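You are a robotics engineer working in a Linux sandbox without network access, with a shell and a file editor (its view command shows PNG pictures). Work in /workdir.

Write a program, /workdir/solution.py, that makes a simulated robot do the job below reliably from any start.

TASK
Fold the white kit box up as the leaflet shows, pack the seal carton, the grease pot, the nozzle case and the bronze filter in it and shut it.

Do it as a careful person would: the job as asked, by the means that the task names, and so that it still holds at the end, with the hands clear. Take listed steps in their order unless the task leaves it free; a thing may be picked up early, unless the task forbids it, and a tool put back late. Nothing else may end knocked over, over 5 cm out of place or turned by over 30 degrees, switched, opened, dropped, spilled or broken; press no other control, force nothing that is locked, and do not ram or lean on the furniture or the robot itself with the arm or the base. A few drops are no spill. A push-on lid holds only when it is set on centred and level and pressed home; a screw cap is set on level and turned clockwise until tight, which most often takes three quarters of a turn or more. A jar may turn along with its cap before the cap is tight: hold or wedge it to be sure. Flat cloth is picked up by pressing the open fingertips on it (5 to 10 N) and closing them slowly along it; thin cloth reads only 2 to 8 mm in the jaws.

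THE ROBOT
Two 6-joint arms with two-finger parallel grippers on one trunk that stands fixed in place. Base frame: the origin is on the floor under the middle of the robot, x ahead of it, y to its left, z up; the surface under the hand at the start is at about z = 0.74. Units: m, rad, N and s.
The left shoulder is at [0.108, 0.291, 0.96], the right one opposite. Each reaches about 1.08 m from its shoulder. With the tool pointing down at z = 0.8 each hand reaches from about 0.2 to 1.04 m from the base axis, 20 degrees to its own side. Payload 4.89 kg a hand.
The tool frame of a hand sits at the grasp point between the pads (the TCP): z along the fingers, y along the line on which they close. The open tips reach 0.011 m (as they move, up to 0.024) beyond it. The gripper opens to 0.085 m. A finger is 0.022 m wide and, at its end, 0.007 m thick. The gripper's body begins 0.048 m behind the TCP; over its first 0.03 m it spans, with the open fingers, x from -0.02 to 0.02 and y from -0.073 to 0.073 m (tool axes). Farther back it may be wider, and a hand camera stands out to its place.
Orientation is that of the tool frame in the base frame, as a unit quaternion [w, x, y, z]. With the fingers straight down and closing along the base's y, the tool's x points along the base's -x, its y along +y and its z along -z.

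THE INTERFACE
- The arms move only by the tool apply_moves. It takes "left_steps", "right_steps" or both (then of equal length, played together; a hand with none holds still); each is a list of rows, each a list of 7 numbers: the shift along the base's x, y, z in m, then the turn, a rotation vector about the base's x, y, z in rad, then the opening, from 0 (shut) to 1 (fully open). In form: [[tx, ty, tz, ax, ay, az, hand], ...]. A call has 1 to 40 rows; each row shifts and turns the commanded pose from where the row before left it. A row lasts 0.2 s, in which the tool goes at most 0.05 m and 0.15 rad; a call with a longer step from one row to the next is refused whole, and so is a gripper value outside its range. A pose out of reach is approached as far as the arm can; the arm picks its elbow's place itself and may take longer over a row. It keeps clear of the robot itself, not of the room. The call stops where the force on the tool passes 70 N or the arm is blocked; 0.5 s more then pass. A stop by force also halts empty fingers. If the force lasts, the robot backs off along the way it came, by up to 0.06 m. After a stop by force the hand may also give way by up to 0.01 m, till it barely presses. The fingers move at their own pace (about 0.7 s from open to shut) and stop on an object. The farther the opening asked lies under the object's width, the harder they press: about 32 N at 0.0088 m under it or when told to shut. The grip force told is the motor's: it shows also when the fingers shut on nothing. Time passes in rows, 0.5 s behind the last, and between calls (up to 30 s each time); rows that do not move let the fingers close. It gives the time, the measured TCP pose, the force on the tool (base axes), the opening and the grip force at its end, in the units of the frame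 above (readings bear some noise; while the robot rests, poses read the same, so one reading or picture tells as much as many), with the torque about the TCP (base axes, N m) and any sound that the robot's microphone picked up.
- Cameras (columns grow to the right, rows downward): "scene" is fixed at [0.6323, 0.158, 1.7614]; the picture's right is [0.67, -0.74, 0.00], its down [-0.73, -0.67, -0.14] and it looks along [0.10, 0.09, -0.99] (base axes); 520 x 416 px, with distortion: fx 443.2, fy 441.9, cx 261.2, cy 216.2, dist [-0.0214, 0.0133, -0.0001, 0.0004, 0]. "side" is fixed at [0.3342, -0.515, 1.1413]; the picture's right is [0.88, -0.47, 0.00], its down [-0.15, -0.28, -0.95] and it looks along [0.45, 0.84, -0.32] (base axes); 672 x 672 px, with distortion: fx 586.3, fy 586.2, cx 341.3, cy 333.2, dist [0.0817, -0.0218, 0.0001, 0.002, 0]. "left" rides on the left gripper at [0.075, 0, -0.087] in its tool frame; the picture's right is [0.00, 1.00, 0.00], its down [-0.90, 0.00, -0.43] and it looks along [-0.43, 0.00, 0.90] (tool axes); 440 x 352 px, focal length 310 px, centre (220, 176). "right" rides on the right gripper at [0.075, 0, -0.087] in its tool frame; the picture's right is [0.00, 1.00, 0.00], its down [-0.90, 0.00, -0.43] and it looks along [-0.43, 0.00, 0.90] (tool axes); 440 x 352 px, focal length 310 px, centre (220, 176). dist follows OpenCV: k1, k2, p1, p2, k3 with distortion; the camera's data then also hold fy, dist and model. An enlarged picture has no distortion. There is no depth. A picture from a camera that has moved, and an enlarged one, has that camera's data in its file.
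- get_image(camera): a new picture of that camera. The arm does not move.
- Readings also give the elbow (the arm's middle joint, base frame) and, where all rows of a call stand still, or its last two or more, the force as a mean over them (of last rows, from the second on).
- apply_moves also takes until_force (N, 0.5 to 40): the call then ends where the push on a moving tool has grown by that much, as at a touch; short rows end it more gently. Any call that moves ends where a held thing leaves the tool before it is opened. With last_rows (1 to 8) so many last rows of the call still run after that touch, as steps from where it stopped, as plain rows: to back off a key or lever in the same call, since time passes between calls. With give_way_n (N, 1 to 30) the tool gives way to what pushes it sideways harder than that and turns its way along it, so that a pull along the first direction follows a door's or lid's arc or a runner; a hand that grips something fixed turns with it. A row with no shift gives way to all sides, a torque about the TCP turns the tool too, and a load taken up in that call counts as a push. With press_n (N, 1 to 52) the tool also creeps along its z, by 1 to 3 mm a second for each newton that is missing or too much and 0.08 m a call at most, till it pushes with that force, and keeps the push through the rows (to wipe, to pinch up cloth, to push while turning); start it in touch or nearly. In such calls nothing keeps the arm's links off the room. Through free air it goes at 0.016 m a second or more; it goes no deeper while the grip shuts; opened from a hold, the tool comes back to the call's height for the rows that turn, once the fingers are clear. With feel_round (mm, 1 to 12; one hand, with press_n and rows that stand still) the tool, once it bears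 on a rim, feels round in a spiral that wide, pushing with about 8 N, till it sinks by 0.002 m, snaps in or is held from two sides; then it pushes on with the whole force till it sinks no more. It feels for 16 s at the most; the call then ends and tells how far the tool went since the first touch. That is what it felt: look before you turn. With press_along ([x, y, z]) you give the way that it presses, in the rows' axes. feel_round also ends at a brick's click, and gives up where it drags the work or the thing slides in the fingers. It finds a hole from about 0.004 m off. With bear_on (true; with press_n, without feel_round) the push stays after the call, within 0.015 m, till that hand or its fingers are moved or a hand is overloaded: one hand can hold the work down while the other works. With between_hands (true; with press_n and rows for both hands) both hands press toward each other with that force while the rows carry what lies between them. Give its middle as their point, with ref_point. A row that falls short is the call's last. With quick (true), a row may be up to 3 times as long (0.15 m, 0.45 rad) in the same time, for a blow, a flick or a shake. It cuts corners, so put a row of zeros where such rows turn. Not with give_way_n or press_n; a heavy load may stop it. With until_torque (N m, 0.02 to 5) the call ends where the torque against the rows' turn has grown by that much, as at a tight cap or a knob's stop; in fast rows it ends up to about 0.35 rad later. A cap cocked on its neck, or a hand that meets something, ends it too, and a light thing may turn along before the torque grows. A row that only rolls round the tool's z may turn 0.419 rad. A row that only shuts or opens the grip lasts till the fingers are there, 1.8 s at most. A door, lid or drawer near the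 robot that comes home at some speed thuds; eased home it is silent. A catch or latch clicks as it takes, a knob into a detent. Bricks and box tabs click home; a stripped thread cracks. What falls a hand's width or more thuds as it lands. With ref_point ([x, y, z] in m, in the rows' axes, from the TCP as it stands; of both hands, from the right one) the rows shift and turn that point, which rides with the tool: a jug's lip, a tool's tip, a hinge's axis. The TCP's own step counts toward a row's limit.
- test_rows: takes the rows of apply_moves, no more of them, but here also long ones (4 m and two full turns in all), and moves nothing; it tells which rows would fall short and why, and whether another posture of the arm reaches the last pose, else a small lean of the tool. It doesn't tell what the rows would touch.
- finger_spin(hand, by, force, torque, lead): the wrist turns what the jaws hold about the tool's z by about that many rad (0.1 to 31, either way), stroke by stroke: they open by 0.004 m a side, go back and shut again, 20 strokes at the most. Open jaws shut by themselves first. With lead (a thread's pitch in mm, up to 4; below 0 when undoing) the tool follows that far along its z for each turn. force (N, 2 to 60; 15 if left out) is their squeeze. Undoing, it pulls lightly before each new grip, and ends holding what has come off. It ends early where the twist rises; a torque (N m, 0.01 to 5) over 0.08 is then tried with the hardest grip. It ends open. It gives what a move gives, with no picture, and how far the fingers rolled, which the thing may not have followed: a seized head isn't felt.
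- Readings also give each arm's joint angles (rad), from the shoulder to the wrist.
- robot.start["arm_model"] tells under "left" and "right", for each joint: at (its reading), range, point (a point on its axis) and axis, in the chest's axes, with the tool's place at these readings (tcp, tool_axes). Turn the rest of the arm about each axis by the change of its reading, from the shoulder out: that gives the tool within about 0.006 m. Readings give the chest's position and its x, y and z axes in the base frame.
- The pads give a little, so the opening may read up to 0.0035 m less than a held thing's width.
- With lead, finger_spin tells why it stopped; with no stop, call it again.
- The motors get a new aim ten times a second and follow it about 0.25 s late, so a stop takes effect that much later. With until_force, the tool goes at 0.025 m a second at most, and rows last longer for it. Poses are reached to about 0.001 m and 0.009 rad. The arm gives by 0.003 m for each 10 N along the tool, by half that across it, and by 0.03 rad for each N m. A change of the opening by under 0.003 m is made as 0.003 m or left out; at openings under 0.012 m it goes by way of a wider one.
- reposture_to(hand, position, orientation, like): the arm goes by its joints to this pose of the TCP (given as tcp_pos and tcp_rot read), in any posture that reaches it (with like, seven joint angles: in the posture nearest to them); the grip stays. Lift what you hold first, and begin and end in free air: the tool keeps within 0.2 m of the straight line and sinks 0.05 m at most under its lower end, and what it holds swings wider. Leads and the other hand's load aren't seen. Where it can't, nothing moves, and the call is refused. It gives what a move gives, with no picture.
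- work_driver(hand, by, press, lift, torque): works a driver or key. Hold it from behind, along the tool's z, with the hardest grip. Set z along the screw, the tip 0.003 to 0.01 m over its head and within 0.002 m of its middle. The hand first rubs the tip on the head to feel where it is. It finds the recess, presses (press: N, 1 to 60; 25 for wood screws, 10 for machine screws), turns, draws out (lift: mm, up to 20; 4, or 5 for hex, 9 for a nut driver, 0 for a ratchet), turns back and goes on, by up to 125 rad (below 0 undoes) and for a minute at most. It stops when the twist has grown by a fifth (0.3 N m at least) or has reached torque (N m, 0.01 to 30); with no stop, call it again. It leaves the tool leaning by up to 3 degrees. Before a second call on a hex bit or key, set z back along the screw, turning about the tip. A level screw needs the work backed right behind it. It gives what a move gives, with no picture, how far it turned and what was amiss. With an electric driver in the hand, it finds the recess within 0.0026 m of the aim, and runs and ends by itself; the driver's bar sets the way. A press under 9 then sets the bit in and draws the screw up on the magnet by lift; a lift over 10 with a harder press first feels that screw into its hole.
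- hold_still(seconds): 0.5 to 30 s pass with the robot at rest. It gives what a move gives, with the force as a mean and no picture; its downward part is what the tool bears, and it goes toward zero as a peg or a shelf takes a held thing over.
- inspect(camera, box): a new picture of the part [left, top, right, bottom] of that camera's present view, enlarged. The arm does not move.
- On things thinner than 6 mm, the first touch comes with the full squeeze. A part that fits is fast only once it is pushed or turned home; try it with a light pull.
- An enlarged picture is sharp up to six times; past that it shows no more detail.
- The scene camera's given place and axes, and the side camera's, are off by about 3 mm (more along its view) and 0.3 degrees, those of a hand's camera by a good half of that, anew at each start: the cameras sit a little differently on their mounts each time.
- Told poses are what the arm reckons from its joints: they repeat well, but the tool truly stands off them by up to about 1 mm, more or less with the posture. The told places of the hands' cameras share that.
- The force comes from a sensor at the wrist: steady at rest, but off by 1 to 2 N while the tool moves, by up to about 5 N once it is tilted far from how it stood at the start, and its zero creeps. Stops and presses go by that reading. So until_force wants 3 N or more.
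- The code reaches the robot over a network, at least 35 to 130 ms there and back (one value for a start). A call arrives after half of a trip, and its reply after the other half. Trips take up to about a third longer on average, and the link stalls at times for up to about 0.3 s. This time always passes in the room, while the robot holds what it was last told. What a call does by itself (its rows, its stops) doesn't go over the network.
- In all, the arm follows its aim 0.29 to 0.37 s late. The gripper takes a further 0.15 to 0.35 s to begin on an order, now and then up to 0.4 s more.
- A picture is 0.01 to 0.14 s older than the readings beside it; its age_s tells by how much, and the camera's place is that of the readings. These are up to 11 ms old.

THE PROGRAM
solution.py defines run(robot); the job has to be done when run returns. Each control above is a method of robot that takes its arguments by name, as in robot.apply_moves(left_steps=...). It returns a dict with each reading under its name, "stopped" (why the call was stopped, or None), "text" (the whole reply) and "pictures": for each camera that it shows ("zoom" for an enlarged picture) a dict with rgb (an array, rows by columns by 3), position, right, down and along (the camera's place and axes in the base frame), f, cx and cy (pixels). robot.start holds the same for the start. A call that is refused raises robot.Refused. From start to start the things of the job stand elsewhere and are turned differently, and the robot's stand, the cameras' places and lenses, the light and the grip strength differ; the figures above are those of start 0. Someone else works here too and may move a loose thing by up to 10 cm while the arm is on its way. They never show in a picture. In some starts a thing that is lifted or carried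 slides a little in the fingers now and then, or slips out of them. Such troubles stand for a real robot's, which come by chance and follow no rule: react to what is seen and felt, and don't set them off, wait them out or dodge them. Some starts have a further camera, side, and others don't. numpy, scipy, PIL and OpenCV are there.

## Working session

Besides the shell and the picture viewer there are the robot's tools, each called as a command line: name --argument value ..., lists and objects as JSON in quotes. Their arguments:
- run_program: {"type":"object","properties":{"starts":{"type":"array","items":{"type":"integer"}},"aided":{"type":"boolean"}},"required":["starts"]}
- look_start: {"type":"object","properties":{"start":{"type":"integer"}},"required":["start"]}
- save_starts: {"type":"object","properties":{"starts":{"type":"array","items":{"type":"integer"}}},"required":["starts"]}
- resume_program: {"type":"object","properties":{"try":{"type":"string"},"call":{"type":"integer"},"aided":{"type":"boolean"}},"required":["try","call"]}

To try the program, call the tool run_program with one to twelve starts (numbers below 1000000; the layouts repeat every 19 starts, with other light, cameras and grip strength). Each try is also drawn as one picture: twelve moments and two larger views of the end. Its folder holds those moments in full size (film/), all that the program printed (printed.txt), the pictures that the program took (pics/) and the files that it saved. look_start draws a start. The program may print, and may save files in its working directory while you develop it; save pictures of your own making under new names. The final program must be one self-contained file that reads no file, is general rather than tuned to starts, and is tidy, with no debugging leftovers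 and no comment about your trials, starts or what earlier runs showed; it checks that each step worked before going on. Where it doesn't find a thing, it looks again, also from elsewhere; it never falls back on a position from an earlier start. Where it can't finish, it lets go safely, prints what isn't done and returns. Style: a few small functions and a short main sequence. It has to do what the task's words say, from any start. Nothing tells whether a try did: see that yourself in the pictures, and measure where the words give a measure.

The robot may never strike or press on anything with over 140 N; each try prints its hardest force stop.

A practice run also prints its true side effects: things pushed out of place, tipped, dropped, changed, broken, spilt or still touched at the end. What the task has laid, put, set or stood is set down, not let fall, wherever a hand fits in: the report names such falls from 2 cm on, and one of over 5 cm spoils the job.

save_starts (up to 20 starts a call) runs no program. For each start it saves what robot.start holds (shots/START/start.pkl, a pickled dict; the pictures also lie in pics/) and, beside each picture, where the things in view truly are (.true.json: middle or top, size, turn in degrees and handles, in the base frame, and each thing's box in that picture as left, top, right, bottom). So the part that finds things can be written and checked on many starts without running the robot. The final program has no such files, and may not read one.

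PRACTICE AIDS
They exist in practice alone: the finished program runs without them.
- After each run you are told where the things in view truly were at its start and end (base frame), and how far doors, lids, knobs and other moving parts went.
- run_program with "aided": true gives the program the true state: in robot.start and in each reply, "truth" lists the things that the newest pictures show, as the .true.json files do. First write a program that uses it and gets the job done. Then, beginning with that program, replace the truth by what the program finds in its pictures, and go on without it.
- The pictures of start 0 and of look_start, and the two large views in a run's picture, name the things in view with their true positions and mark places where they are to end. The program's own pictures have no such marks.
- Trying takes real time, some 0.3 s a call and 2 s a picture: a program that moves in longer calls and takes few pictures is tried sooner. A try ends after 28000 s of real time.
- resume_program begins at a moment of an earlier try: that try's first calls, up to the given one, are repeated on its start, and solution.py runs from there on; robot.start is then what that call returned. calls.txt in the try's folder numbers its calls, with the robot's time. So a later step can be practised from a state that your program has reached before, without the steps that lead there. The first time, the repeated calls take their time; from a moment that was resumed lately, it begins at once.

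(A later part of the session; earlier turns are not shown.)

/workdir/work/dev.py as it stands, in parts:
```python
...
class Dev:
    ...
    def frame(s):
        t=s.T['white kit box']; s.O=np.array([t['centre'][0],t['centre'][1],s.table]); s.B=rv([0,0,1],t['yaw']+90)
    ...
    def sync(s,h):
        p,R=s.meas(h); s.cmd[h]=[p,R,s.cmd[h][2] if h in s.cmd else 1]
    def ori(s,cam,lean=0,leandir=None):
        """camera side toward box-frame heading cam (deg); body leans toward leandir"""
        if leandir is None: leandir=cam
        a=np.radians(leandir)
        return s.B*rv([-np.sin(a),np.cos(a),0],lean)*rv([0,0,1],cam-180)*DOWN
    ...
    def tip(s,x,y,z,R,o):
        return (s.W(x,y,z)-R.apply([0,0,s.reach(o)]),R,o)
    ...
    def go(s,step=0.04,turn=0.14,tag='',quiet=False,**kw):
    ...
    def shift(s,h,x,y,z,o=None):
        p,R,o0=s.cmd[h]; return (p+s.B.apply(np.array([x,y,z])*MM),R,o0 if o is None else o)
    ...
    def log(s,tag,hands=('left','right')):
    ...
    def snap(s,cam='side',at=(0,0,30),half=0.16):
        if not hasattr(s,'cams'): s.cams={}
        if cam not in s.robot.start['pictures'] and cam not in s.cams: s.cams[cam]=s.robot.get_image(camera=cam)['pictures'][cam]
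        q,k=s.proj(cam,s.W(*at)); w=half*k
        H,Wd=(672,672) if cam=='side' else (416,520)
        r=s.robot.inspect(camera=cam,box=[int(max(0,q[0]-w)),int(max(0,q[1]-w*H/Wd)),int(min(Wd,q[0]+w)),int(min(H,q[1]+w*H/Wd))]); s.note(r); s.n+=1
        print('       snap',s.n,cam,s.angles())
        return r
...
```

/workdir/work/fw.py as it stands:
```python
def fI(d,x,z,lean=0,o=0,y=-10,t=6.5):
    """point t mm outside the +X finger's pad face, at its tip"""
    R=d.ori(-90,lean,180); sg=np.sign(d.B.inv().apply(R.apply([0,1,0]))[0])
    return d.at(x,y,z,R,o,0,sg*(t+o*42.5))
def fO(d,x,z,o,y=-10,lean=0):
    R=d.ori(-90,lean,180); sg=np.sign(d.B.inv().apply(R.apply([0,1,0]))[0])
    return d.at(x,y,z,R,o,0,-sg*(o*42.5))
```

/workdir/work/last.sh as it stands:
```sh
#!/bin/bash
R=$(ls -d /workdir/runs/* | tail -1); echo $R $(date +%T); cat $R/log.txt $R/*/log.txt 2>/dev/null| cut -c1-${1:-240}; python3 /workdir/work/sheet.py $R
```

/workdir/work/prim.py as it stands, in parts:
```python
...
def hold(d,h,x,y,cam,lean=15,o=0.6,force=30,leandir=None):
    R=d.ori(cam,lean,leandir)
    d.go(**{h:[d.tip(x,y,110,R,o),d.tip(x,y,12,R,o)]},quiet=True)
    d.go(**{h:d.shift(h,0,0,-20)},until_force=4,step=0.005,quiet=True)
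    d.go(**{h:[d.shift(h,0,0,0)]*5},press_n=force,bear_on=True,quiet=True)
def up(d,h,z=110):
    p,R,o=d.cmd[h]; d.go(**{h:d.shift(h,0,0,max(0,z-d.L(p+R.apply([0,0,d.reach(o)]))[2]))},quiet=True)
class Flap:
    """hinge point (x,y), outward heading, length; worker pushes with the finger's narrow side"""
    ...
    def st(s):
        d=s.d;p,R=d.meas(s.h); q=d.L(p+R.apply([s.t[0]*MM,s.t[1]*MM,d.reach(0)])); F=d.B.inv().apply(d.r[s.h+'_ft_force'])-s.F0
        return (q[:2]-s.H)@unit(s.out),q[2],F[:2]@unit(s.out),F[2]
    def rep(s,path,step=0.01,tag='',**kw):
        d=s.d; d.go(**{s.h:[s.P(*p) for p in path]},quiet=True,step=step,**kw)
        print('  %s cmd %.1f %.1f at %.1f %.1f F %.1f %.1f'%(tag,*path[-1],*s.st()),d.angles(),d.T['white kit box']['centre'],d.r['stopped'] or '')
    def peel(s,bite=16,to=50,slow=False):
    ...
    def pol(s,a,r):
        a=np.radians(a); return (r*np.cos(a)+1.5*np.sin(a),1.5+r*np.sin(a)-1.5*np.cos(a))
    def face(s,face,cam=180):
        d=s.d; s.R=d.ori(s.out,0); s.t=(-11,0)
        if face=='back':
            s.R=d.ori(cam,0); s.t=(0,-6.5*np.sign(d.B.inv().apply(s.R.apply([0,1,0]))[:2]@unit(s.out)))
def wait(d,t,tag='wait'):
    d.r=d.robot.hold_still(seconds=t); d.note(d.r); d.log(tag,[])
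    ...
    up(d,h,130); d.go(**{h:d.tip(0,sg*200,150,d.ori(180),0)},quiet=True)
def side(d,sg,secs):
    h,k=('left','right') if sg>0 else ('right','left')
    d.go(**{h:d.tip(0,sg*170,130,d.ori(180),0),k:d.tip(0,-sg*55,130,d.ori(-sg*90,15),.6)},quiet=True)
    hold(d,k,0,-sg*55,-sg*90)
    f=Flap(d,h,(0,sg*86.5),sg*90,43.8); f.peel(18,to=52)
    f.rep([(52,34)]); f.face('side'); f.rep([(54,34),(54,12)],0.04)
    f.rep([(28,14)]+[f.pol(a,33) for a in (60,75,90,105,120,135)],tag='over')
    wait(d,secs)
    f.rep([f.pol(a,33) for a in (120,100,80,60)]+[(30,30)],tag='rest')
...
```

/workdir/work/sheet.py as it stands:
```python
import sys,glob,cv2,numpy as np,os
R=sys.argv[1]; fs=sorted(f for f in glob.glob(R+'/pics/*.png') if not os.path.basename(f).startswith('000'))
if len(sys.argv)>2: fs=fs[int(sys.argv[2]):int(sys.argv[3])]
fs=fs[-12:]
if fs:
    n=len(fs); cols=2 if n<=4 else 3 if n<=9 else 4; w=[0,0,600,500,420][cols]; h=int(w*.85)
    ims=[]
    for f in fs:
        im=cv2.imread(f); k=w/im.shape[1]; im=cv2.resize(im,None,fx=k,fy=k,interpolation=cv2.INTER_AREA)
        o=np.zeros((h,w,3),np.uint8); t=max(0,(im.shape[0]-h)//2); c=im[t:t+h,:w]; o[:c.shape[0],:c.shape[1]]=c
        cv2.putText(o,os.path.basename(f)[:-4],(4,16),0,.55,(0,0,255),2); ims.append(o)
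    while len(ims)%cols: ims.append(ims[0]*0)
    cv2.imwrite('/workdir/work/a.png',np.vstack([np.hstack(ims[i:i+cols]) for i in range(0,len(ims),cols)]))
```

resume_program --try "018_start6" --call 87 --aided true

```text
start 6: the program ran to its end; ended at 208 s after 28 calls; force stops 0; side effects: kit box is still touched; kit box front is still touched; kit box inner is still touched; kit box right back ear is still touched; picture: runs/022_start6/film.png
truly, at the start (base frame, m): white kit box middle [0.507, 0.195, 0.741], turned -90.0 degrees; seal carton middle [0.558, 0.423, 0.749], turned 97.0 degrees; white kit box inside top [0.509, 0.195, 0.743], turned -90.0 degrees; grease pot middle [0.456, 0.372, 0.75], turned 35.0 degrees; nozzle case middle [0.618, 0.023, 0.749], turned -130.0 degrees; bronze filter middle [0.458, 0.002, 0.751], turned -62.0 degrees; blue flush bottle middle [0.453, -0.074, 0.782], turned 22.0 degrees; green primer bottle middle [0.453, -0.132, 0.777], turned 22.0 degrees; white kit box left side middle [0.506, 0.303, 0.741], turned to 0.0 degrees (shut 90.0, open 0.0); white kit box left front ear middle [0.414, 0.302, 0.741], turned to -0.0 degrees (shut 90.0, open 0.0); white kit box right back ear middle [0.598, 0.088, 0.741], turned to 0.0 degrees (shut 90.0, open 0.0); white kit box right side middle [0.508, 0.087, 0.741], turned to 0.0 degrees (shut 90.0, open 0.0); yellow oil bottle middle [0.453, -0.19, 0.779], turned 22.0 degrees; white kit box left back ear middle [0.597, 0.304, 0.741], turned to 0.0 degrees (shut 90.0, open 0.0); black caddy middle [0.635, -0.19, 0.753], turned 0.0 degrees; white kit box right lid wing middle [0.687, 0.099, 0.741], turned to 0.0 degrees (shut 90.0, open 0.0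)
truly, at the end (base frame, m): white kit box middle [0.513, 0.177, 0.741], turned -90.0 degrees; seal carton middle [0.558, 0.423, 0.749], turned 97.0 degrees; white kit box inside top [0.515, 0.177, 0.743], turned -90.0 degrees; grease pot middle [0.456, 0.372, 0.75], turned 35.0 degrees; nozzle case middle [0.618, 0.023, 0.749], turned -130.0 degrees; bronze filter middle [0.458, 0.002, 0.751], turned -62.0 degrees; white kit box wall top middle [0.441, 0.178, 0.786], turned to 64.4 degrees (shut 90.0, open 0.0); white kit box inner wall middle [0.464, 0.178, 0.793], turned to 19.4 degrees (shut 90.0, open 0.0); white kit box front wall middle [0.441, 0.178, 0.763], turned to 81.2 degrees (shut 90.0, open 0.0); white kit box back wall middle [0.604, 0.177, 0.741], turned to 0.1 degrees (shut 90.0, open 0.0); white kit box left back ear middle [0.58, 0.244, 0.767], turned to 87.6 degrees (shut 90.0, open 0.0); white kit box left front ear middle [0.452, 0.242, 0.768], turned to 98.7 degrees (shut 90.0, open 0.0); white kit box right front ear middle [0.452, 0.113, 0.768], turned to 100.5 degrees (shut 90.0, open 0.0); white kit box right back ear middle [0.574, 0.11, 0.767], turned to 100.0 degrees (shut 90.0, open 0.0); white kit box left side middle [0.514, 0.268, 0.763], turned to 79.1 degrees (shut 90.0, open 0.0); white kit box right side middle [0.513, 0.087, 0.763], turned to 78.2 degrees (shut 90.0, open 0.0)
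truly, parts that move: white kit box left side turns from 90 (shut) to 0 (open) degrees: 0 at the start, 0 to 79.1 on the way, 79.1 at the end; white kit box left front ear turns from 90 (shut) to 0 (open) degrees: -0 at the start, -0 to 121.5 on the way, 98.7 at the end; white kit box right back ear turns from 90 (shut) to 0 (open) degrees: 0 at the start, 0 to 100 on the way, 100 at the end; white kit box right side turns from 90 (shut) to 0 (open) degrees: 0 at the start, 0 to 78.2 on the way, 78.2 at the end; white kit box left back ear turns from 90 (shut) to 0 (open) degrees: 0 at the start, 0 to 101.3 on the way, 87.6 at the end; white kit box right lid wing turns from 90 (shut) to 0 (open) degrees: 0 at the start, 0 to 0 on the way, 0 at the end; white kit box back wall turns from 90 (shut) to 0 (open) degrees: 0.2 at the start, 0 to 0.2 on the way, 0.1 at the end; white kit box inner wall turns from 90 (shut) to 0 (open) degrees: 0.7 at the start, 0.7 to 19.4 on the way, 19.4 at the end
```

```bash
cd /workdir; work/last.sh 330
```

```text
/workdir/runs/022_start6 07:27:21
 176.0 above | L (50.6 -2.5 70.0) e(5.3 2.6 10.1) F(0.6 -0.1 1.1) g85.3 | box(0 0 1 y-90 t0) IW=1 RBE=94 LBE=101 WT=10 FW=25 RS=68 LS=74 RFE=95
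 179.0 ears | L (50.6 -2.9 23.6) e(0.0 0.0 0.0) F(0.4 0.2 0.8) g85.3 | box(2 -17 2 y-90 t0) LBE=88 IW=1 RBE=100 LS=76 WT=10 RS=78 FW=25 LFE=95 STOP:row 12 (left hand): the force on the tool changed by as muc
 180.8 press | L (42.9 -4.0 8.5) e(0.0 0.0 0.0) F(0.5 -0.2 1.5) g85.3 | box(2 -18 2 y-90 t0) LBE=88 IW=1 RBE=100 LS=76 WT=10 RS=77 LFE=95 FW=25
       snap 5 side LBE=88 IW=1 RBE=100 LS=76 WT=10 RS=77 LFE=95 FW=25
 184.5 80 | R (-99.2 -10.0 67.2) e(1.5 0.0 0.4) F(-2.0 0.1 0.1) g0.0 | box(2 -19 1 y-90 t0) IW=7 WT=20 LBE=88 FW=65 RBE=100 LS=76 LFE=95 RFE=95 RS=78
 185.8 roll90 | R (-81.6 -10.4 71.6) e(1.0 0.4 0.4) F(-1.7 0.2 -1.1) g0.0 | box(2 -19 1 y-90 t0) IW=6 WT=19 LBE=88 FW=78 RBE=100 LS=76 LFE=95 RFE=95 RS=78
 186.9 roll70 | R (-70.7 -9.8 71.2) e(1.2 -0.1 -0.1) F(-1.7 0.8 0.7) g0.0 | box(2 -19 1 y-90 t0) IW=6 WT=19 LBE=88 FW=86 RBE=100 LFE=95 LS=76 RFE=95 RS=78
 188.3 roll50 | R (-59.0 -9.8 68.1) e(0.6 -0.1 -0.9) F(-1.5 1.3 2.4) g0.0 | box(2 -19 1 y-90 t0) IW=6 WT=20 LBE=88 FW=94 RBE=100 LFE=104 LS=76 RFE=107 RS=78
 189.4 roll30 | R (-50.1 -9.9 62.8) e(1.0 0.0 -2.1) F(-2.2 0.4 4.8) g0.0 | box(2 -19 1 y-90 t0) IW=11 WT=30 LBE=88 FW=96 LFE=116 RBE=100 LS=75 RFE=124 RS=78
 190.5 roll10 | R (-43.8 -9.9 55.1) e(0.3 -0.1 -2.6) F(-0.7 -1.1 6.0) g0.0 | box(2 -19 1 y-90 t0) IW=11 WT=51 LBE=88 FW=96 LFE=117 RBE=100 LS=74 RFE=127 RS=78
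 191.7 down | R (-42.3 -10.0 52.5) e(1.7 0.0 -7.5) F(-6.6 -3.6 17.1) g0.0 | box(2 -19 1 y-90 t0) IW=12 WT=55 LBE=88 FW=97 LFE=121 RBE=100 LS=76 RFE=134 RS=78
       snap 14 side IW=12 WT=55 LBE=88 FW=97 LFE=122 RBE=100 LS=76 RFE=134 RS=78
 195.5 open | R (-52.5 -9.8 48.0) e(-1.6 -0.2 -2.8) F(1.4 -0.2 6.8) g37.6 | box(2 -19 1 y-90 t0) IW=9 WT=59 FW=93 LBE=88 LFE=116 RBE=100 RFE=116 LS=76 RS=76
 196.4 upright | R (-51.9 -9.7 46.0) e(-2.0 -0.3 -3.8) F(1.6 -0.1 7.8) g38.0 | box(2 -19 1 y-90 t0) IW=9 WT=60 FW=93 LBE=88 LFE=116 RBE=100 RFE=116 LS=76 RS=77
 198.4 z36 g35 | R (-53.7 -9.9 38.3) e(-0.7 -0.1 -2.0) F(0.4 -0.5 6.2) g38.4 | box(2 -19 1 y-90 t0) IW=9 WT=64 FW=90 LBE=88 LFE=112 RFE=112 RBE=100 LS=77 RS=77
 199.8 z30 g33 | R (-54.8 -9.7 33.4) e(-0.6 -0.3 -3.1) F(0.3 0.1 6.4) g36.4 | box(2 -19 1 y-90 t0) WT=61 IW=7 FW=91 LBE=88 LFE=110 RFE=111 RBE=100 LS=78 RS=77
       snap 19 side WT=61 IW=7 FW=91 LBE=88 LFE=110 RFE=111 RBE=100 LS=78 RS=77
 201.8 z25 g30 | R (-55.4 -9.8 30.1) e(-1.5 -0.1 -4.8) F(1.2 -1.5 10.2) g34.0 | box(2 -19 1 y-90 t0) WT=57 IW=8 FW=93 LBE=88 LFE=110 RFE=111 RBE=100 LS=78 RS=78
 203.2 z20 g26 | R (-58.2 -9.7 29.4) e(-0.8 -0.3 -8.8) F(-1.7 -3.6 19.2) g32.8 | box(2 -19 1 y-90 t0) WT=62 IW=9 FW=89 LBE=88 LFE=106 RFE=107 RBE=100 LS=78 RS=78
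 204.3 z17 g21 | R (-59.2 -9.5 29.4) e(-2.2 -0.5 -11.4) F(-0.6 -5.5 24.8) g32.8 | box(2 -19 1 y-90 t0) WT=64 IW=9 FW=87 LBE=88 LFE=105 RFE=106 RBE=100 LS=78 RS=78
       snap 23 side WT=64 IW=9 FW=87 LBE=88 LFE=105 RFE=106 RBE=100 LS=78 RS=78
 205.6 z14 g16 | R (-61.4 -9.4 27.9) e(-2.4 -0.5 -12.8) F(0.7 -3.9 27.7) g33.5 | box(2 -19 1 y-90 t0) WT=64 IW=14 FW=84 LBE=88 LFE=101 RFE=102 RBE=100 LS=78 RS=78
 206.7 z12 g12 | R (-63.0 -9.3 27.8) e(-2.7 -0.6 -14.8) F(0.6 -4.9 30.8) g33.5 | box(2 -19 1 y-90 t0) WT=65 IW=16 FW=81 LBE=88 LFE=98 RFE=100 RBE=100 LS=78 RS=78
 208.0 pinch | R (-63.1 -9.2 26.1) e(-2.2 -0.7 -15.1) F(0.1 -5.1 31.5) g34.4 | box(2 -19 1 y-90 t0) WT=64 IW=19 FW=81 LBE=88 LFE=99 RFE=100 RBE=100 LS=79 RS=78
       snap 27 side WT=64 IW=19 FW=81 LBE=88 LFE=99 RFE=100 RBE=100 LS=79 RS=78
```

View /workdir/work/a.png

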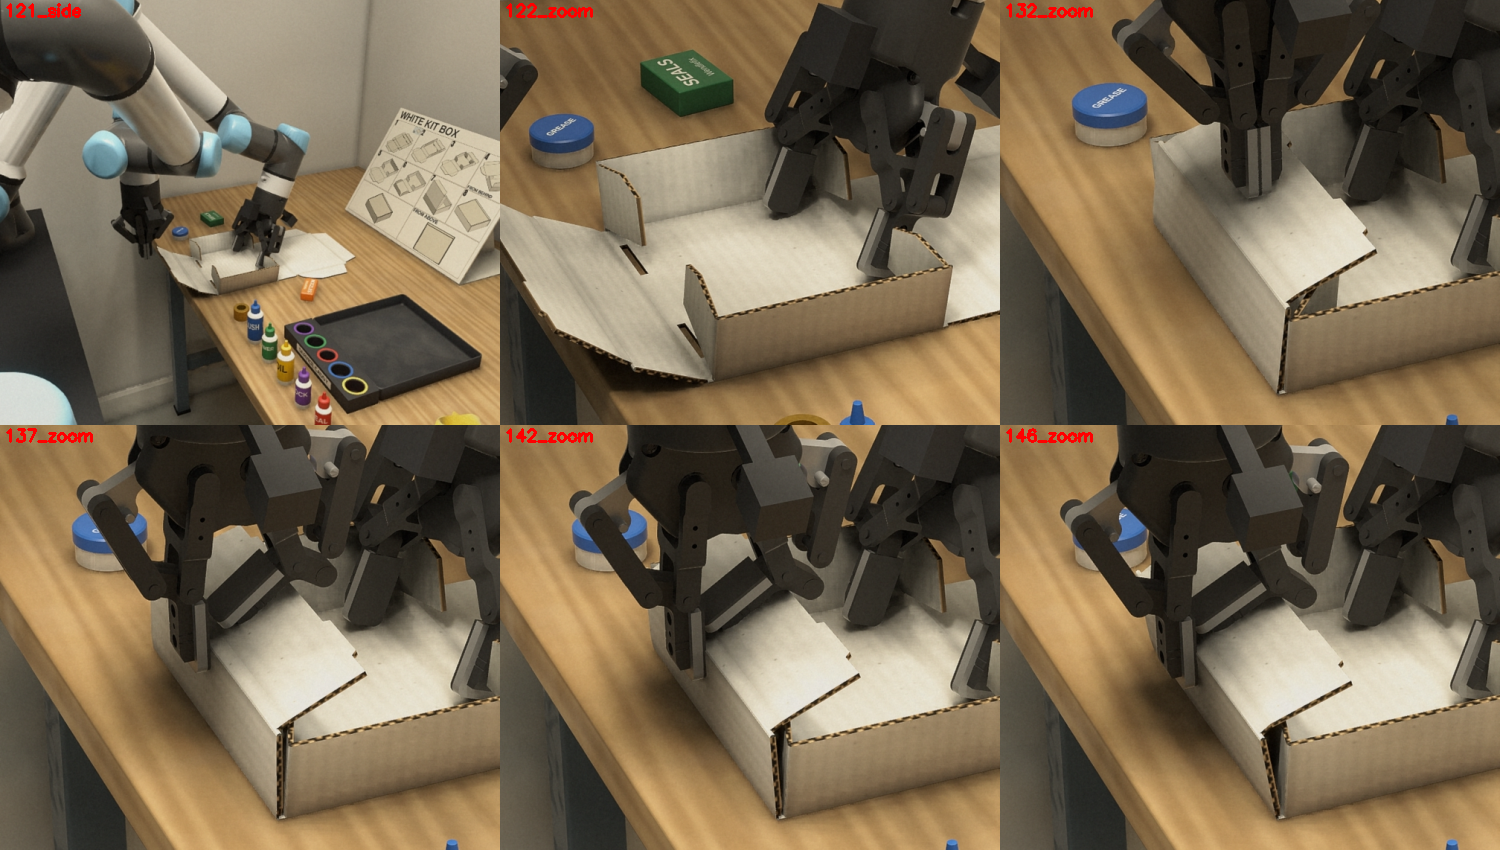

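```bash
cd /workdir; cat > work/e1.py <<'E'
def main(robot):
    d=Dev(robot); h='right'
    for k in ('left','right'): d.cmd[k][2]=0
    up(d,'left',85); d.sync('left')
    R=d.ori(3,22)
    d.go(left=[d.tip(61,0,70,R,1)]*3,tag='above')
    d.go(left=d.tip(61,0,20,R,1),until_force=12,step=.005,tag='ears')
    d.go(left=d.shift('left',0,0,-6),step=.003,tag='press')
    d.snap('side',(0,0,30),0.14)
    d.go(right=[fI(d,-165,28,t=13)],quiet=True)
    d.go(right=[fI(d,-69-90*np.cos(a),90*np.sin(a)-21,t=13) for a in np.radians([37,50,65,80])],step=.012,tag='80')
    for x,z in ((-80,72),(-66,71),(-54,66),(-44,58),(-37,48),(-35,40),(-35,32),(-36,25)):
        d.go(right=fI(d,x,z,t=0),step=.008,tag='roll')
    d.snap('side',(-40,0,30),0.12)
    wait(d,8)
    d.go(right=[fI(d,x,z,t=0) for x,z in ((-35,45),(-50,70),(-80,90),(-100,110))],step=.01,tag='rest')
    d.snap('side',(-40,0,30),0.12)
E
cat work/dev.py work/prim.py work/fw.py work/e1.py > solution.py
```

```text
(no output)
```

resume_program --try "018_start6" --call 87 --aided true

```text
start 6: the program ran to its end; ended at 205 s after 20 calls; force stops 0; side effects: kit box left back ear is still touched; picture: runs/023_start6/film.png
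truly, at the start (base frame, m): white kit box middle [0.507, 0.195, 0.741], turned -90.0 degrees; seal carton middle [0.558, 0.423, 0.749], turned 97.0 degrees; white kit box inside top [0.509, 0.195, 0.743], turned -90.0 degrees; grease pot middle [0.456, 0.372, 0.75], turned 35.0 degrees; nozzle case middle [0.618, 0.023, 0.749], turned -130.0 degrees; bronze filter middle [0.458, 0.002, 0.751], turned -62.0 degrees; blue flush bottle middle [0.453, -0.074, 0.782], turned 22.0 degrees; green primer bottle middle [0.453, -0.132, 0.777], turned 22.0 degrees; white kit box left side middle [0.506, 0.303, 0.741], turned to 0.0 degrees (shut 90.0, open 0.0); white kit box left front ear middle [0.414, 0.302, 0.741], turned to -0.0 degrees (shut 90.0, open 0.0); white kit box right back ear middle [0.598, 0.088, 0.741], turned to 0.0 degrees (shut 90.0, open 0.0); white kit box right side middle [0.508, 0.087, 0.741], turned to 0.0 degrees (shut 90.0, open 0.0); yellow oil bottle middle [0.453, -0.19, 0.779], turned 22.0 degrees; white kit box left back ear middle [0.597, 0.304, 0.741], turned to 0.0 degrees (shut 90.0, open 0.0); black caddy middle [0.635, -0.19, 0.753], turned 0.0 degrees; white kit box right lid wing middle [0.687, 0.099, 0.741], turned to 0.0 degrees (shut 90.0, open 0.0)
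truly, at the end (base frame, m): white kit box middle [0.551, 0.197, 0.741], turned -88.0 degrees; seal carton middle [0.558, 0.423, 0.749], turned 97.0 degrees; white kit box inside top [0.553, 0.197, 0.743], turned -88.0 degrees; grease pot middle [0.456, 0.372, 0.75], turned 35.0 degrees; nozzle case middle [0.618, 0.023, 0.749], turned -130.0 degrees; bronze filter middle [0.458, 0.002, 0.751], turned -62.0 degrees; white kit box back wall middle [0.642, 0.199, 0.741], turned to -0.0 degrees (shut 90.0, open 0.0); white kit box right back ear middle [0.613, 0.13, 0.768], turned to 101.9 degrees (shut 90.0, open 0.0); white kit box left back ear middle [0.597, 0.273, 0.766], turned to 136.9 degrees (shut 90.0, open 0.0); white kit box right side middle [0.553, 0.105, 0.763], turned to 76.4 degrees (shut 90.0, open 0.0); white kit box left side middle [0.548, 0.288, 0.763], turned to 77.4 degrees (shut 90.0, open 0.0); white kit box inner wall middle [0.421, 0.193, 0.777], turned to 1.3 degrees (shut 90.0, open 0.0); white kit box right front ear middle [0.489, 0.13, 0.769], turned to 95.0 degrees (shut 90.0, open 0.0); white kit box left front ear middle [0.486, 0.26, 0.768], turned to 94.9 degrees (shut 90.0, open 0.0); white kit box front wall middle [0.462, 0.194, 0.751], turned to 25.7 degrees (shut 90.0, open 0.0); white kit box wall top middle [0.44, 0.194, 0.762], turned to 11.1 degrees (shut 90.0, open 0.0)
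truly, parts that move: white kit box left side turns from 90 (shut) to 0 (open) degrees: 0 at the start, 0 to 79.9 on the way, 77.4 at the end; white kit box left front ear turns from 90 (shut) to 0 (open) degrees: -0 at the start, -0 to 95.2 on the way, 94.9 at the end; white kit box right back ear turns from 90 (shut) to 0 (open) degrees: 0 at the start, 0 to 102.3 on the way, 101.9 at the end; white kit box right side turns from 90 (shut) to 0 (open) degrees: 0 at the start, 0 to 78.8 on the way, 76.4 at the end; white kit box left back ear turns from 90 (shut) to 0 (open) degrees: 0 at the start, 0 to 144.4 on the way, 136.9 at the end; white kit box right lid wing turns from 90 (shut) to 0 (open) degrees: 0 at the start, 0 to 0 on the way, 0 at the end; white kit box back wall turns from 90 (shut) to 0 (open) degrees: 0.2 at the start, 0 to 0.2 on the way, -0 at the end; white kit box inner wall turns from 90 (shut) to 0 (open) degrees: 0.7 at the start, 0.7 to 1.3 on the way, 1.3 at the end
```

```bash
cd /workdir; work/last.sh 330
```

```text
/workdir/runs/023_start6 07:29:28
 176.2 above | L (60.8 0.0 70.6) e(0.2 0.0 -0.6) F(0.5 0.1 1.2) g85.3 | box(0 0 1 y-90 t0) IW=1 RBE=94 LBE=101 WT=10 FW=25 LS=74 RS=68 LFE=95
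 179.0 ears | L (60.7 -0.1 20.5) e(0.3 0.1 -0.5) F(0.0 0.5 1.1) g85.3 | box(-1 -7 1 y-89 t0) LBE=116 IW=1 RBE=99 WT=10 LS=80 RS=79 FW=25 LFE=95
 180.1 press | L (61.0 0.1 14.0) e(-0.0 -0.1 -0.0) F(0.6 0.1 1.5) g85.3 | box(-2 -11 2 y-89 t0) LBE=117 IW=1 RBE=100 WT=10 LS=79 FW=25 RS=78 LFE=95
       snap 5 side LBE=117 IW=1 RBE=100 WT=10 LS=79 FW=25 RS=78 LFE=95
 183.8 80 | R (-97.8 -10.3 67.1) e(0.1 0.3 0.5) F(-0.4 -0.1 -0.1) g0.0 | box(40 -5 1 y-88 t0) IW=1 WT=11 LBE=144 RBE=102 LS=78 FW=26 RS=76 LFE=95 RFE=95
 185.1 roll | R (-80.0 -9.8 72.2) e(-0.1 -0.2 -0.2) F(-0.5 -0.3 -0.5) g0.0 | box(40 -5 1 y-88 t0) IW=1 WT=11 LBE=144 RBE=102 LS=78 FW=26 RS=76 LFE=95 RFE=95
 186.3 roll | R (-65.9 -10.2 70.3) e(-0.2 0.3 0.7) F(-0.6 -0.6 -0.2) g0.0 | box(40 -4 2 y-88 t0) IW=1 WT=11 LBE=143 RBE=102 FW=26 LS=78 RS=76 RFE=95 LFE=95
 187.4 roll | R (-54.0 -10.1 65.3) e(-0.1 0.1 0.7) F(-0.3 -0.1 -0.1) g0.0 | box(40 -3 1 y-88 t0) IW=1 WT=11 LBE=142 RBE=102 FW=26 RFE=95 LS=78 RS=76 LFE=95
 188.5 roll | R (-43.9 -9.7 57.7) e(-0.2 -0.3 0.3) F(-0.6 0.1 0.2) g0.0 | box(40 -2 1 y-88 t0) IW=1 WT=11 FW=26 LBE=141 RBE=102 RFE=95 LFE=95 LS=78 RS=76
 189.7 roll | R (-37.0 -10.0 47.7) e(-0.1 0.1 0.3) F(-0.2 0.4 0.0) g0.0 | box(40 -2 2 y-88 t0) WT=11 FW=26 IW=1 RFE=95 RBE=102 LBE=140 LFE=95 LS=78 RS=76
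 190.8 roll | R (-35.5 -10.0 39.9) e(0.4 0.0 0.1) F(-0.3 -0.4 0.3) g0.0 | box(40 -1 1 y-88 t0) WT=11 FW=26 IW=1 RFE=95 RBE=102 LBE=140 LFE=95 LS=78 RS=76
 191.8 roll | R (-35.4 -9.8 31.5) e(0.3 -0.2 0.5) F(0.3 -0.3 0.0) g0.0 | box(40 -1 1 y-88 t0) FW=26 WT=11 IW=1 RFE=95 RBE=102 LFE=95 LBE=139 LS=78 RS=76
 192.7 roll | R (-36.1 -10.3 24.9) e(0.0 0.4 0.1) F(0.0 0.0 0.3) g0.0 | box(40 -1 2 y-88 t0) FW=26 WT=11 IW=1 RFE=95 LFE=95 RBE=102 LBE=139 LS=78 RS=76
       snap 16 side FW=26 WT=11 IW=1 RFE=95 LFE=95 RBE=102 LBE=139 LS=78 RS=76
 201.4 wait | box(40 -1 1 y-88 t0) FW=26 WT=11 IW=1 RFE=95 LFE=95 RBE=102 LBE=139 LS=78 RS=76
 204.7 rest | R (-100.9 -10.0 109.7) e(0.8 0.0 0.3) F(0.3 0.0 0.1) g0.0 | box(40 1 1 y-88 t0) RBE=102 LBE=137 RS=76 LS=77 IW=1 RFE=95 LFE=95 FW=26 WT=11
       snap 18 side RBE=102 LBE=137 RS=76 LS=77 IW=1 RFE=95 LFE=95 FW=26 WT=11
```

View /workdir/runs/023_start6/pics/122_zoom.png

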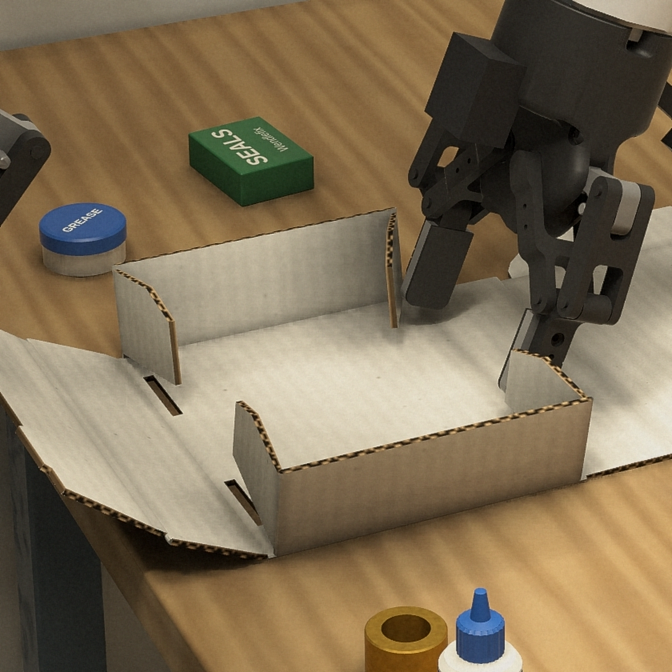

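```bash
cd /workdir; cat > work/e1.py <<'E'
def main(robot):
    d=Dev(robot); sg=-1
    h,k='right','left'
    d.go(**{h:d.tip(0,sg*170,130,d.ori(180),0),k:d.tip(0,-sg*55,130,d.ori(-sg*90,15),.6)},quiet=True)
    hold(d,k,0,-sg*55,-sg*90)
    f=Flap(d,h,(0,sg*86.5),sg*90,43.8); f.peel(18,to=52)
    f.rep([(52,34)]); f.face('side'); f.rep([(54,34),(54,12)],0.04)
    f.rep([(28,14)]+[f.pol(a,33) for a in (60,75,90,105,120,135)],tag='over')
    back=lambda:f.rep([f.pol(a,33) for a in (120,100,80,60)]+[(30,30)],tag='rest')
    over=lambda *A:f.rep([f.pol(a,33) for a in (60,75,90,105,120,135)+A],tag='over')
    wait(d,10); back()
    over(); wait(d,30); back()
    over(); wait(d,30); wait(d,30); back()
    over(145); f.rep([f.pol(155,33)],0.003,'155'); f.rep([f.pol(165,33)],0.003,'165'); f.rep([f.pol(175,33)],0.003,'175'); d.snap('side',(0,-60,20),0.12)
    wait(d,15); back(); wait(d,20); wait(d,30)
E
cat work/dev.py work/prim.py work/fw.py work/e1.py > solution.py
```

```text
(no output)
```

run_program --starts '[6]' --aided true

```text
start 6: the program ran to its end; ended at 216 s after 31 calls; force stops 0; side effects: kit box is still touched; picture: runs/024_start6/film.png
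truly, at the start (base frame, m): white kit box middle [0.507, 0.195, 0.741], turned -90.0 degrees; seal carton middle [0.558, 0.423, 0.749], turned 97.0 degrees; white kit box inside top [0.509, 0.195, 0.743], turned -90.0 degrees; grease pot middle [0.456, 0.372, 0.75], turned 35.0 degrees; nozzle case middle [0.618, 0.023, 0.749], turned -130.0 degrees; bronze filter middle [0.458, 0.002, 0.751], turned -62.0 degrees; blue flush bottle middle [0.453, -0.074, 0.782], turned 22.0 degrees; green primer bottle middle [0.453, -0.132, 0.777], turned 22.0 degrees; white kit box left side middle [0.506, 0.303, 0.741], turned to 0.0 degrees (shut 90.0, open 0.0); white kit box left front ear middle [0.414, 0.302, 0.741], turned to -0.0 degrees (shut 90.0, open 0.0); white kit box right back ear middle [0.598, 0.088, 0.741], turned to 0.0 degrees (shut 90.0, open 0.0); white kit box right side middle [0.508, 0.087, 0.741], turned to 0.0 degrees (shut 90.0, open 0.0); yellow oil bottle middle [0.453, -0.19, 0.779], turned 22.0 degrees; white kit box left back ear middle [0.597, 0.304, 0.741], turned to 0.0 degrees (shut 90.0, open 0.0); black caddy middle [0.635, -0.19, 0.753], turned 0.0 degrees; white kit box right lid wing middle [0.687, 0.099, 0.741], turned to 0.0 degrees (shut 90.0, open 0.0)
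truly, at the end (base frame, m): white kit box middle [0.509, 0.194, 0.741], turned -89.0 degrees; seal carton middle [0.558, 0.423, 0.749], turned 97.0 degrees; white kit box inside top [0.511, 0.194, 0.743], turned -89.0 degrees; grease pot middle [0.456, 0.372, 0.75], turned 35.0 degrees; nozzle case middle [0.618, 0.023, 0.749], turned -130.0 degrees; bronze filter middle [0.458, 0.002, 0.751], turned -62.0 degrees; white kit box right side middle [0.51, 0.11, 0.763], turned to 96.2 degrees (shut 90.0, open 0.0); white kit box left side middle [0.508, 0.302, 0.742], turned to 0.2 degrees (shut 90.0, open 0.0); white kit box right front ear middle [0.426, 0.089, 0.765], turned to -45.2 degrees (shut 90.0, open 0.0); white kit box right back ear middle [0.594, 0.094, 0.765], turned to -45.2 degrees (shut 90.0, open 0.0); white kit box left back ear middle [0.598, 0.303, 0.742], turned to 0.2 degrees (shut 90.0, open 0.0); white kit box left front ear middle [0.415, 0.301, 0.742], turned to 0.0 degrees (shut 90.0, open 0.0); white kit box back wall middle [0.6, 0.195, 0.741], turned to 0.1 degrees (shut 90.0, open 0.0); white kit box front wall middle [0.419, 0.193, 0.742], turned to 0.1 degrees (shut 90.0, open 0.0); white kit box wall top middle [0.394, 0.192, 0.742], turned to -0.0 degrees (shut 90.0, open 0.0); blue flush bottle middle [0.453, -0.074, 0.782], turned 22.0 degrees
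truly, parts that move: white kit box left side turns from 90 (shut) to 0 (open) degrees: 0 at the start, 0 to 0.2 on the way, 0.2 at the end; white kit box left front ear turns from 90 (shut) to 0 (open) degrees: -0 at the start, -0 to -0 on the way, 0 at the end; white kit box right back ear turns from 90 (shut) to 0 (open) degrees: 0 at the start, -78.9 to 0 on the way, -45.2 at the end; white kit box right side turns from 90 (shut) to 0 (open) degrees: 0 at the start, 0 to 160.8 on the way, 96.2 at the end; white kit box left back ear turns from 90 (shut) to 0 (open) degrees: 0 at the start, 0 to 0.2 on the way, 0.2 at the end; white kit box right lid wing turns from 90 (shut) to 0 (open) degrees: 0 at the start, 0 to 0 on the way, 0 at the end; white kit box back wall turns from 90 (shut) to 0 (open) degrees: -0 at the start, -0 to 0.1 on the way, 0.1 at the end; white kit box front wall turns from 90 (shut) to 0 (open) degrees: -0 at the start, -0 to 0.1 on the way, 0.1 at the end
```

```bash
cd /workdir; work/last.sh 130
```

```text
/workdir/runs/024_start6 07:32:58
  bite cmd 40.8 -0.7 at 42.1 -0.5 F 5.2 2.6  [0.508, 0.195, 0.741] 
  bite cmd 35.9 -0.7 at 41.2 -0.6 F 15.1 4.3  [0.508, 0.195, 0.741] 
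  bite cmd 34.8 -0.7 at 40.9 -0.6 F 16.5 4.5  [0.508, 0.195, 0.741] 
  arc cmd 19.0 31.6 at 21.5 34.5 F 10.9 8.3 RS=56 [0.508, 0.195, 0.741] 
   cmd 52.0 34.0 at 51.1 33.9 F -0.0 -0.4 RS=25 [0.508, 0.195, 0.741] 
   cmd 54.0 12.0 at 53.2 12.0 F -0.3 -0.4 RS=25 [0.508, 0.195, 0.741] 
  over cmd -22.3 25.9 at -22.9 26.0 F 4.2 1.0 RS=134 [0.508, 0.195, 0.741] 
  36.5 wait | box(1 0 1 y-89 t0) RS=134
  rest cmd 30.0 30.0 at 28.3 29.7 F -0.2 -0.1 RS=80 [0.508, 0.195, 0.741] 
  over cmd -22.3 25.9 at -23.0 26.2 F 4.2 1.1 RS=135 [0.508, 0.195, 0.741] 
  71.7 wait | box(1 0 1 y-89 t0) RS=135 RFE=-1 RBE=-1
  rest cmd 30.0 30.0 at 29.3 29.7 F -0.5 -0.2 RS=80 RFE=-1 RBE=-1 [0.508, 0.195, 0.741] 
  over cmd -22.3 25.9 at -23.1 26.6 F 4.0 0.8 RS=135 RFE=-1 RBE=-1 [0.508, 0.195, 0.741] 
 107.0 wait | box(2 0 1 y-89 t0) RS=135 RFE=-1 RBE=-1
 137.5 wait | box(2 0 1 y-89 t0) RS=135 RFE=-1 RBE=-1
  rest cmd 30.0 30.0 at 28.4 29.5 F -0.5 -0.7 RS=80 RFE=-1 RBE=-1 [0.509, 0.195, 0.741] 
  over cmd -26.2 21.7 at -25.0 23.8 F 10.7 5.4 RS=140 RFE=-9 RBE=-9 [0.509, 0.195, 0.741] 
  155 cmd -29.3 16.8 at -27.3 20.8 F 13.0 10.2 RS=146 RFE=-24 RBE=-24 [0.509, 0.195, 0.741] 
  165 cmd -31.5 11.5 at -29.6 17.1 F 12.5 12.8 RS=153 RFE=-50 RBE=-50 [0.509, 0.195, 0.741] 
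  175 cmd -32.7 5.9 at -31.7 13.2 F 13.2 15.5 RS=161 RFE=-77 RBE=-77 [0.509, 0.195, 0.741] 
       snap 23 side RS=161 RFE=-78 RBE=-78
 161.5 wait | box(2 0 1 y-89 t0) RS=161 RFE=-79 RBE=-79
  rest cmd 30.0 30.0 at 28.6 29.8 F 0.3 -0.3 RS=96 RFE=-45 RBE=-45 [0.509, 0.195, 0.741] 
 185.2 wait | box(2 -1 1 y-89 t0) RS=96 RFE=-45 RBE=-45
 215.8 wait | box(2 -1 1 y-89 t0) RS=96 RFE=-45 RBE=-45
```

```bash
cd /workdir; python3 - <<'E'
s=open('work/prim.py').read()
i=s.index('def side(')
s=s[:i]+'''def side(d,sg,secs=10):
    h,k=('left','right') if sg>0 else ('right','left')
    d.go(**{h:d.tip(0,sg*170,130,d.ori(180),0),k:d.tip(0,-sg*55,130,d.ori(-sg*90,15),.6)},quiet=True)
    hold(d,k,0,-sg*55,-sg*90)
    f=Flap(d,h,(0,sg*86.5),sg*90,43.8); f.peel(18,to=52)
    f.rep([(52,34)]); f.face('side'); f.rep([(54,34),(54,12)],0.04)
    f.rep([(28,14)]+[f.pol(a,33) for a in (60,75,90,105,120,135,150)]+[(-30,12)],tag='over')
    f.rep([(-30,12+17.3-f.st()[1])],tag='servo')
    wait(d,secs)
    f.rep([f.pol(a,33) for a in (140,120,100,80,60)]+[(30,30)],tag='rest')
def ear(d,sg,e,to=141,z=11):
    h='left' if sg>0 else 'right'; R=d.ori(sg*90); r=38
    def P(a,b,z=z): return d.tip(e*(66+a),sg*(86.5-b),z,R,0)
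    arc=lambda A:[P(r*np.cos(a),r*np.sin(a)) for a in np.radians(A)]
    d.go(**{h:[P(28,-48,65),P(28,-48)]},quiet=True)
    d.go(**{h:arc([-30,-10,10,30,50,70,90,110,125,to,to])},step=0.012,tag='ear')
    d.go(**{h:[P(-22,36),P(-22,36,65)]},step=0.02,tag='rest')
'''
open('work/prim.py','w').write(s)
E
cat > work/e1.py <<'E'
def main(robot):
    d=Dev(robot)
    side(d,-1); up(d,'right',65)
    ear(d,-1,-1); ear(d,-1,1); d.snap('side',(0,-40,20),0.14)
    up(d,'right'); up(d,'left'); d.sync('left'); d.frame()
    side(d,1); up(d,'left',65)
    ear(d,1,-1); ear(d,1,1)
    up(d,'right'); up(d,'left'); d.sync('right'); d.frame()
    d.go(left=d.tip(22,60,130,d.ori(45,30),0),right=d.tip(-175,0,130,d.ori(-90),0),tag='pre')
    hold(d,'left',22,5,45,lean=30,o=0); d.log('held')
    f=Flap(d,'right',(-69,0),180,92,cam=-90)
    d.go(right=[f.P(100,60),f.P(100,-3)],quiet=True)
    f.F0=d.B.inv().apply(d.r['right_ft_force'])
    z0=-3; r=f.L-4
    for i in range(4):
        f.rep([(r,z0)],0.003,'bite')
        F=f.st()[2]
        if F>13-1.5: break
        r-=min(4,(13-F)/2.2)
    L=f.st()[0]; b=L-r
    A=np.radians([8,16,24,32,40,50,60,70]); l=L-np.minimum(2.5,.07*np.degrees(A))
    f.rep(list(zip(l*np.cos(A)-b,z0+l*np.sin(A))),0.004,'arc')
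    f.rep([(50,76),(75,60),(105,60)],tag='rest')
    d.go(right=[fI(d,-165,28,t=13)],quiet=True)
    d.go(right=[fI(d,-69-90*np.cos(a),90*np.sin(a)-21,t=13) for a in np.radians([37,50,65,80])],step=.012,tag='80')
    for x,z,ln in ((-80,72,3),(-66,71,6),(-54,66,10),(-44,58,10),(-37,48,10),(-35,40,10),(-35,32,8),(-36,25,5)):
        d.go(right=fI(d,x,z,ln,t=0),step=.008,tag='roll')
    d.snap('side',(-40,0,30),0.12)
    wait(d,8)
    d.go(right=[fI(d,x,z,10,t=0) for x,z in ((-37,45),(-50,70),(-80,90),(-100,110))],step=.01,tag='rest')
    d.snap('side',(-40,0,30),0.12)
E
cat work/dev.py work/prim.py work/fw.py work/e1.py > solution.py
```

```text
(no output)
```

run_program --starts '[6]' --aided true

```text
start 6: the program ran to its end; ended at 169 s after 74 calls; force stops 0; side effects: kit box is still touched; picture: runs/025_start6/film.png
truly, at the start (base frame, m): white kit box middle [0.507, 0.195, 0.741], turned -90.0 degrees; seal carton middle [0.558, 0.423, 0.749], turned 97.0 degrees; white kit box inside top [0.509, 0.195, 0.743], turned -90.0 degrees; grease pot middle [0.456, 0.372, 0.75], turned 35.0 degrees; nozzle case middle [0.618, 0.023, 0.749], turned -130.0 degrees; bronze filter middle [0.458, 0.002, 0.751], turned -62.0 degrees; blue flush bottle middle [0.453, -0.074, 0.782], turned 22.0 degrees; green primer bottle middle [0.453, -0.132, 0.777], turned 22.0 degrees; white kit box left side middle [0.506, 0.303, 0.741], turned to 0.0 degrees (shut 90.0, open 0.0); white kit box left front ear middle [0.414, 0.302, 0.741], turned to -0.0 degrees (shut 90.0, open 0.0); white kit box right back ear middle [0.598, 0.088, 0.741], turned to 0.0 degrees (shut 90.0, open 0.0); white kit box right side middle [0.508, 0.087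, 0.741], turned to 0.0 degrees (shut 90.0, open 0.0); yellow oil bottle middle [0.453, -0.19, 0.779], turned 22.0 degrees; white kit box left back ear middle [0.597, 0.304, 0.741], turned to 0.0 degrees (shut 90.0, open 0.0); black caddy middle [0.635, -0.19, 0.753], turned 0.0 degrees; white kit box right lid wing middle [0.687, 0.099, 0.741], turned to 0.0 degrees (shut 90.0, open 0.0)
truly, at the end (base frame, m): white kit box middle [0.501, 0.157, 0.741], turned -101.0 degrees; seal carton middle [0.558, 0.423, 0.749], turned 97.0 degrees; white kit box inside top [0.503, 0.156, 0.743], turned -101.0 degrees; grease pot middle [0.456, 0.372, 0.75], turned 35.0 degrees; nozzle case middle [0.595, 0.004, 0.749], turned -137.0 degrees; bronze filter middle [0.458, 0.002, 0.751], turned -62.0 degrees; white kit box back wall middle [0.59, 0.139, 0.741], turned to 0.2 degrees (shut 90.0, open 0.0); white kit box left side middle [0.518, 0.244, 0.763], turned to 82.0 degrees (shut 90.0, open 0.0); white kit box right back ear middle [0.556, 0.077, 0.768], turned to 82.2 degrees (shut 90.0, open 0.0); white kit box left back ear middle [0.603, 0.244, 0.76], turned to -42.3 degrees (shut 90.0, open 0.0); white kit box right side middle [0.484, 0.067, 0.763], turned to 77.0 degrees (shut 90.0, open 0.0); white kit box front wall middle [0.412, 0.174, 0.741], turned to -0.0 degrees (shut 90.0, open 0.0); white kit box right front ear middle [0.42, 0.106, 0.768], turned to 80.6 degrees (shut 90.0, open 0.0); white kit box left front ear middle [0.433, 0.24, 0.766], turned to 50.8 degrees (shut 90.0, open 0.0); white kit box inner wall middle [0.364, 0.183, 0.747], turned to -1.2 degrees (shut 90.0, open 0.0); white kit box wall top middle [0.387, 0.178, 0.742], turned to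 11.5 degrees (shut 90.0, open 0.0)
truly, parts that move: white kit box left side turns from 90 (shut) to 0 (open) degrees: 0 at the start, 0 to 159.5 on the way, 82 at the end; white kit box left front ear turns from 90 (shut) to 0 (open) degrees: -0 at the start, -75.1 to 94.3 on the way, 50.8 at the end; white kit box right back ear turns from 90 (shut) to 0 (open) degrees: 0 at the start, -72.4 to 160.2 on the way, 82.2 at the end; white kit box right side turns from 90 (shut) to 0 (open) degrees: 0 at the start, 0 to 158.7 on the way, 77 at the end; white kit box left back ear turns from 90 (shut) to 0 (open) degrees: 0 at the start, -75.1 to 0.1 on the way, -42.3 at the end; white kit box right lid wing turns from 90 (shut) to 0 (open) degrees: 0 at the start, 0 to 0 on the way, -0 at the end; white kit box front wall turns from 90 (shut) to 0 (open) degrees: -0 at the start, -0 to 0.2 on the way, -0 at the end; white kit box back wall turns from 90 (shut) to 0 (open) degrees: -0 at the start, -0 to 0.3 on the way, 0.2 at the end
```

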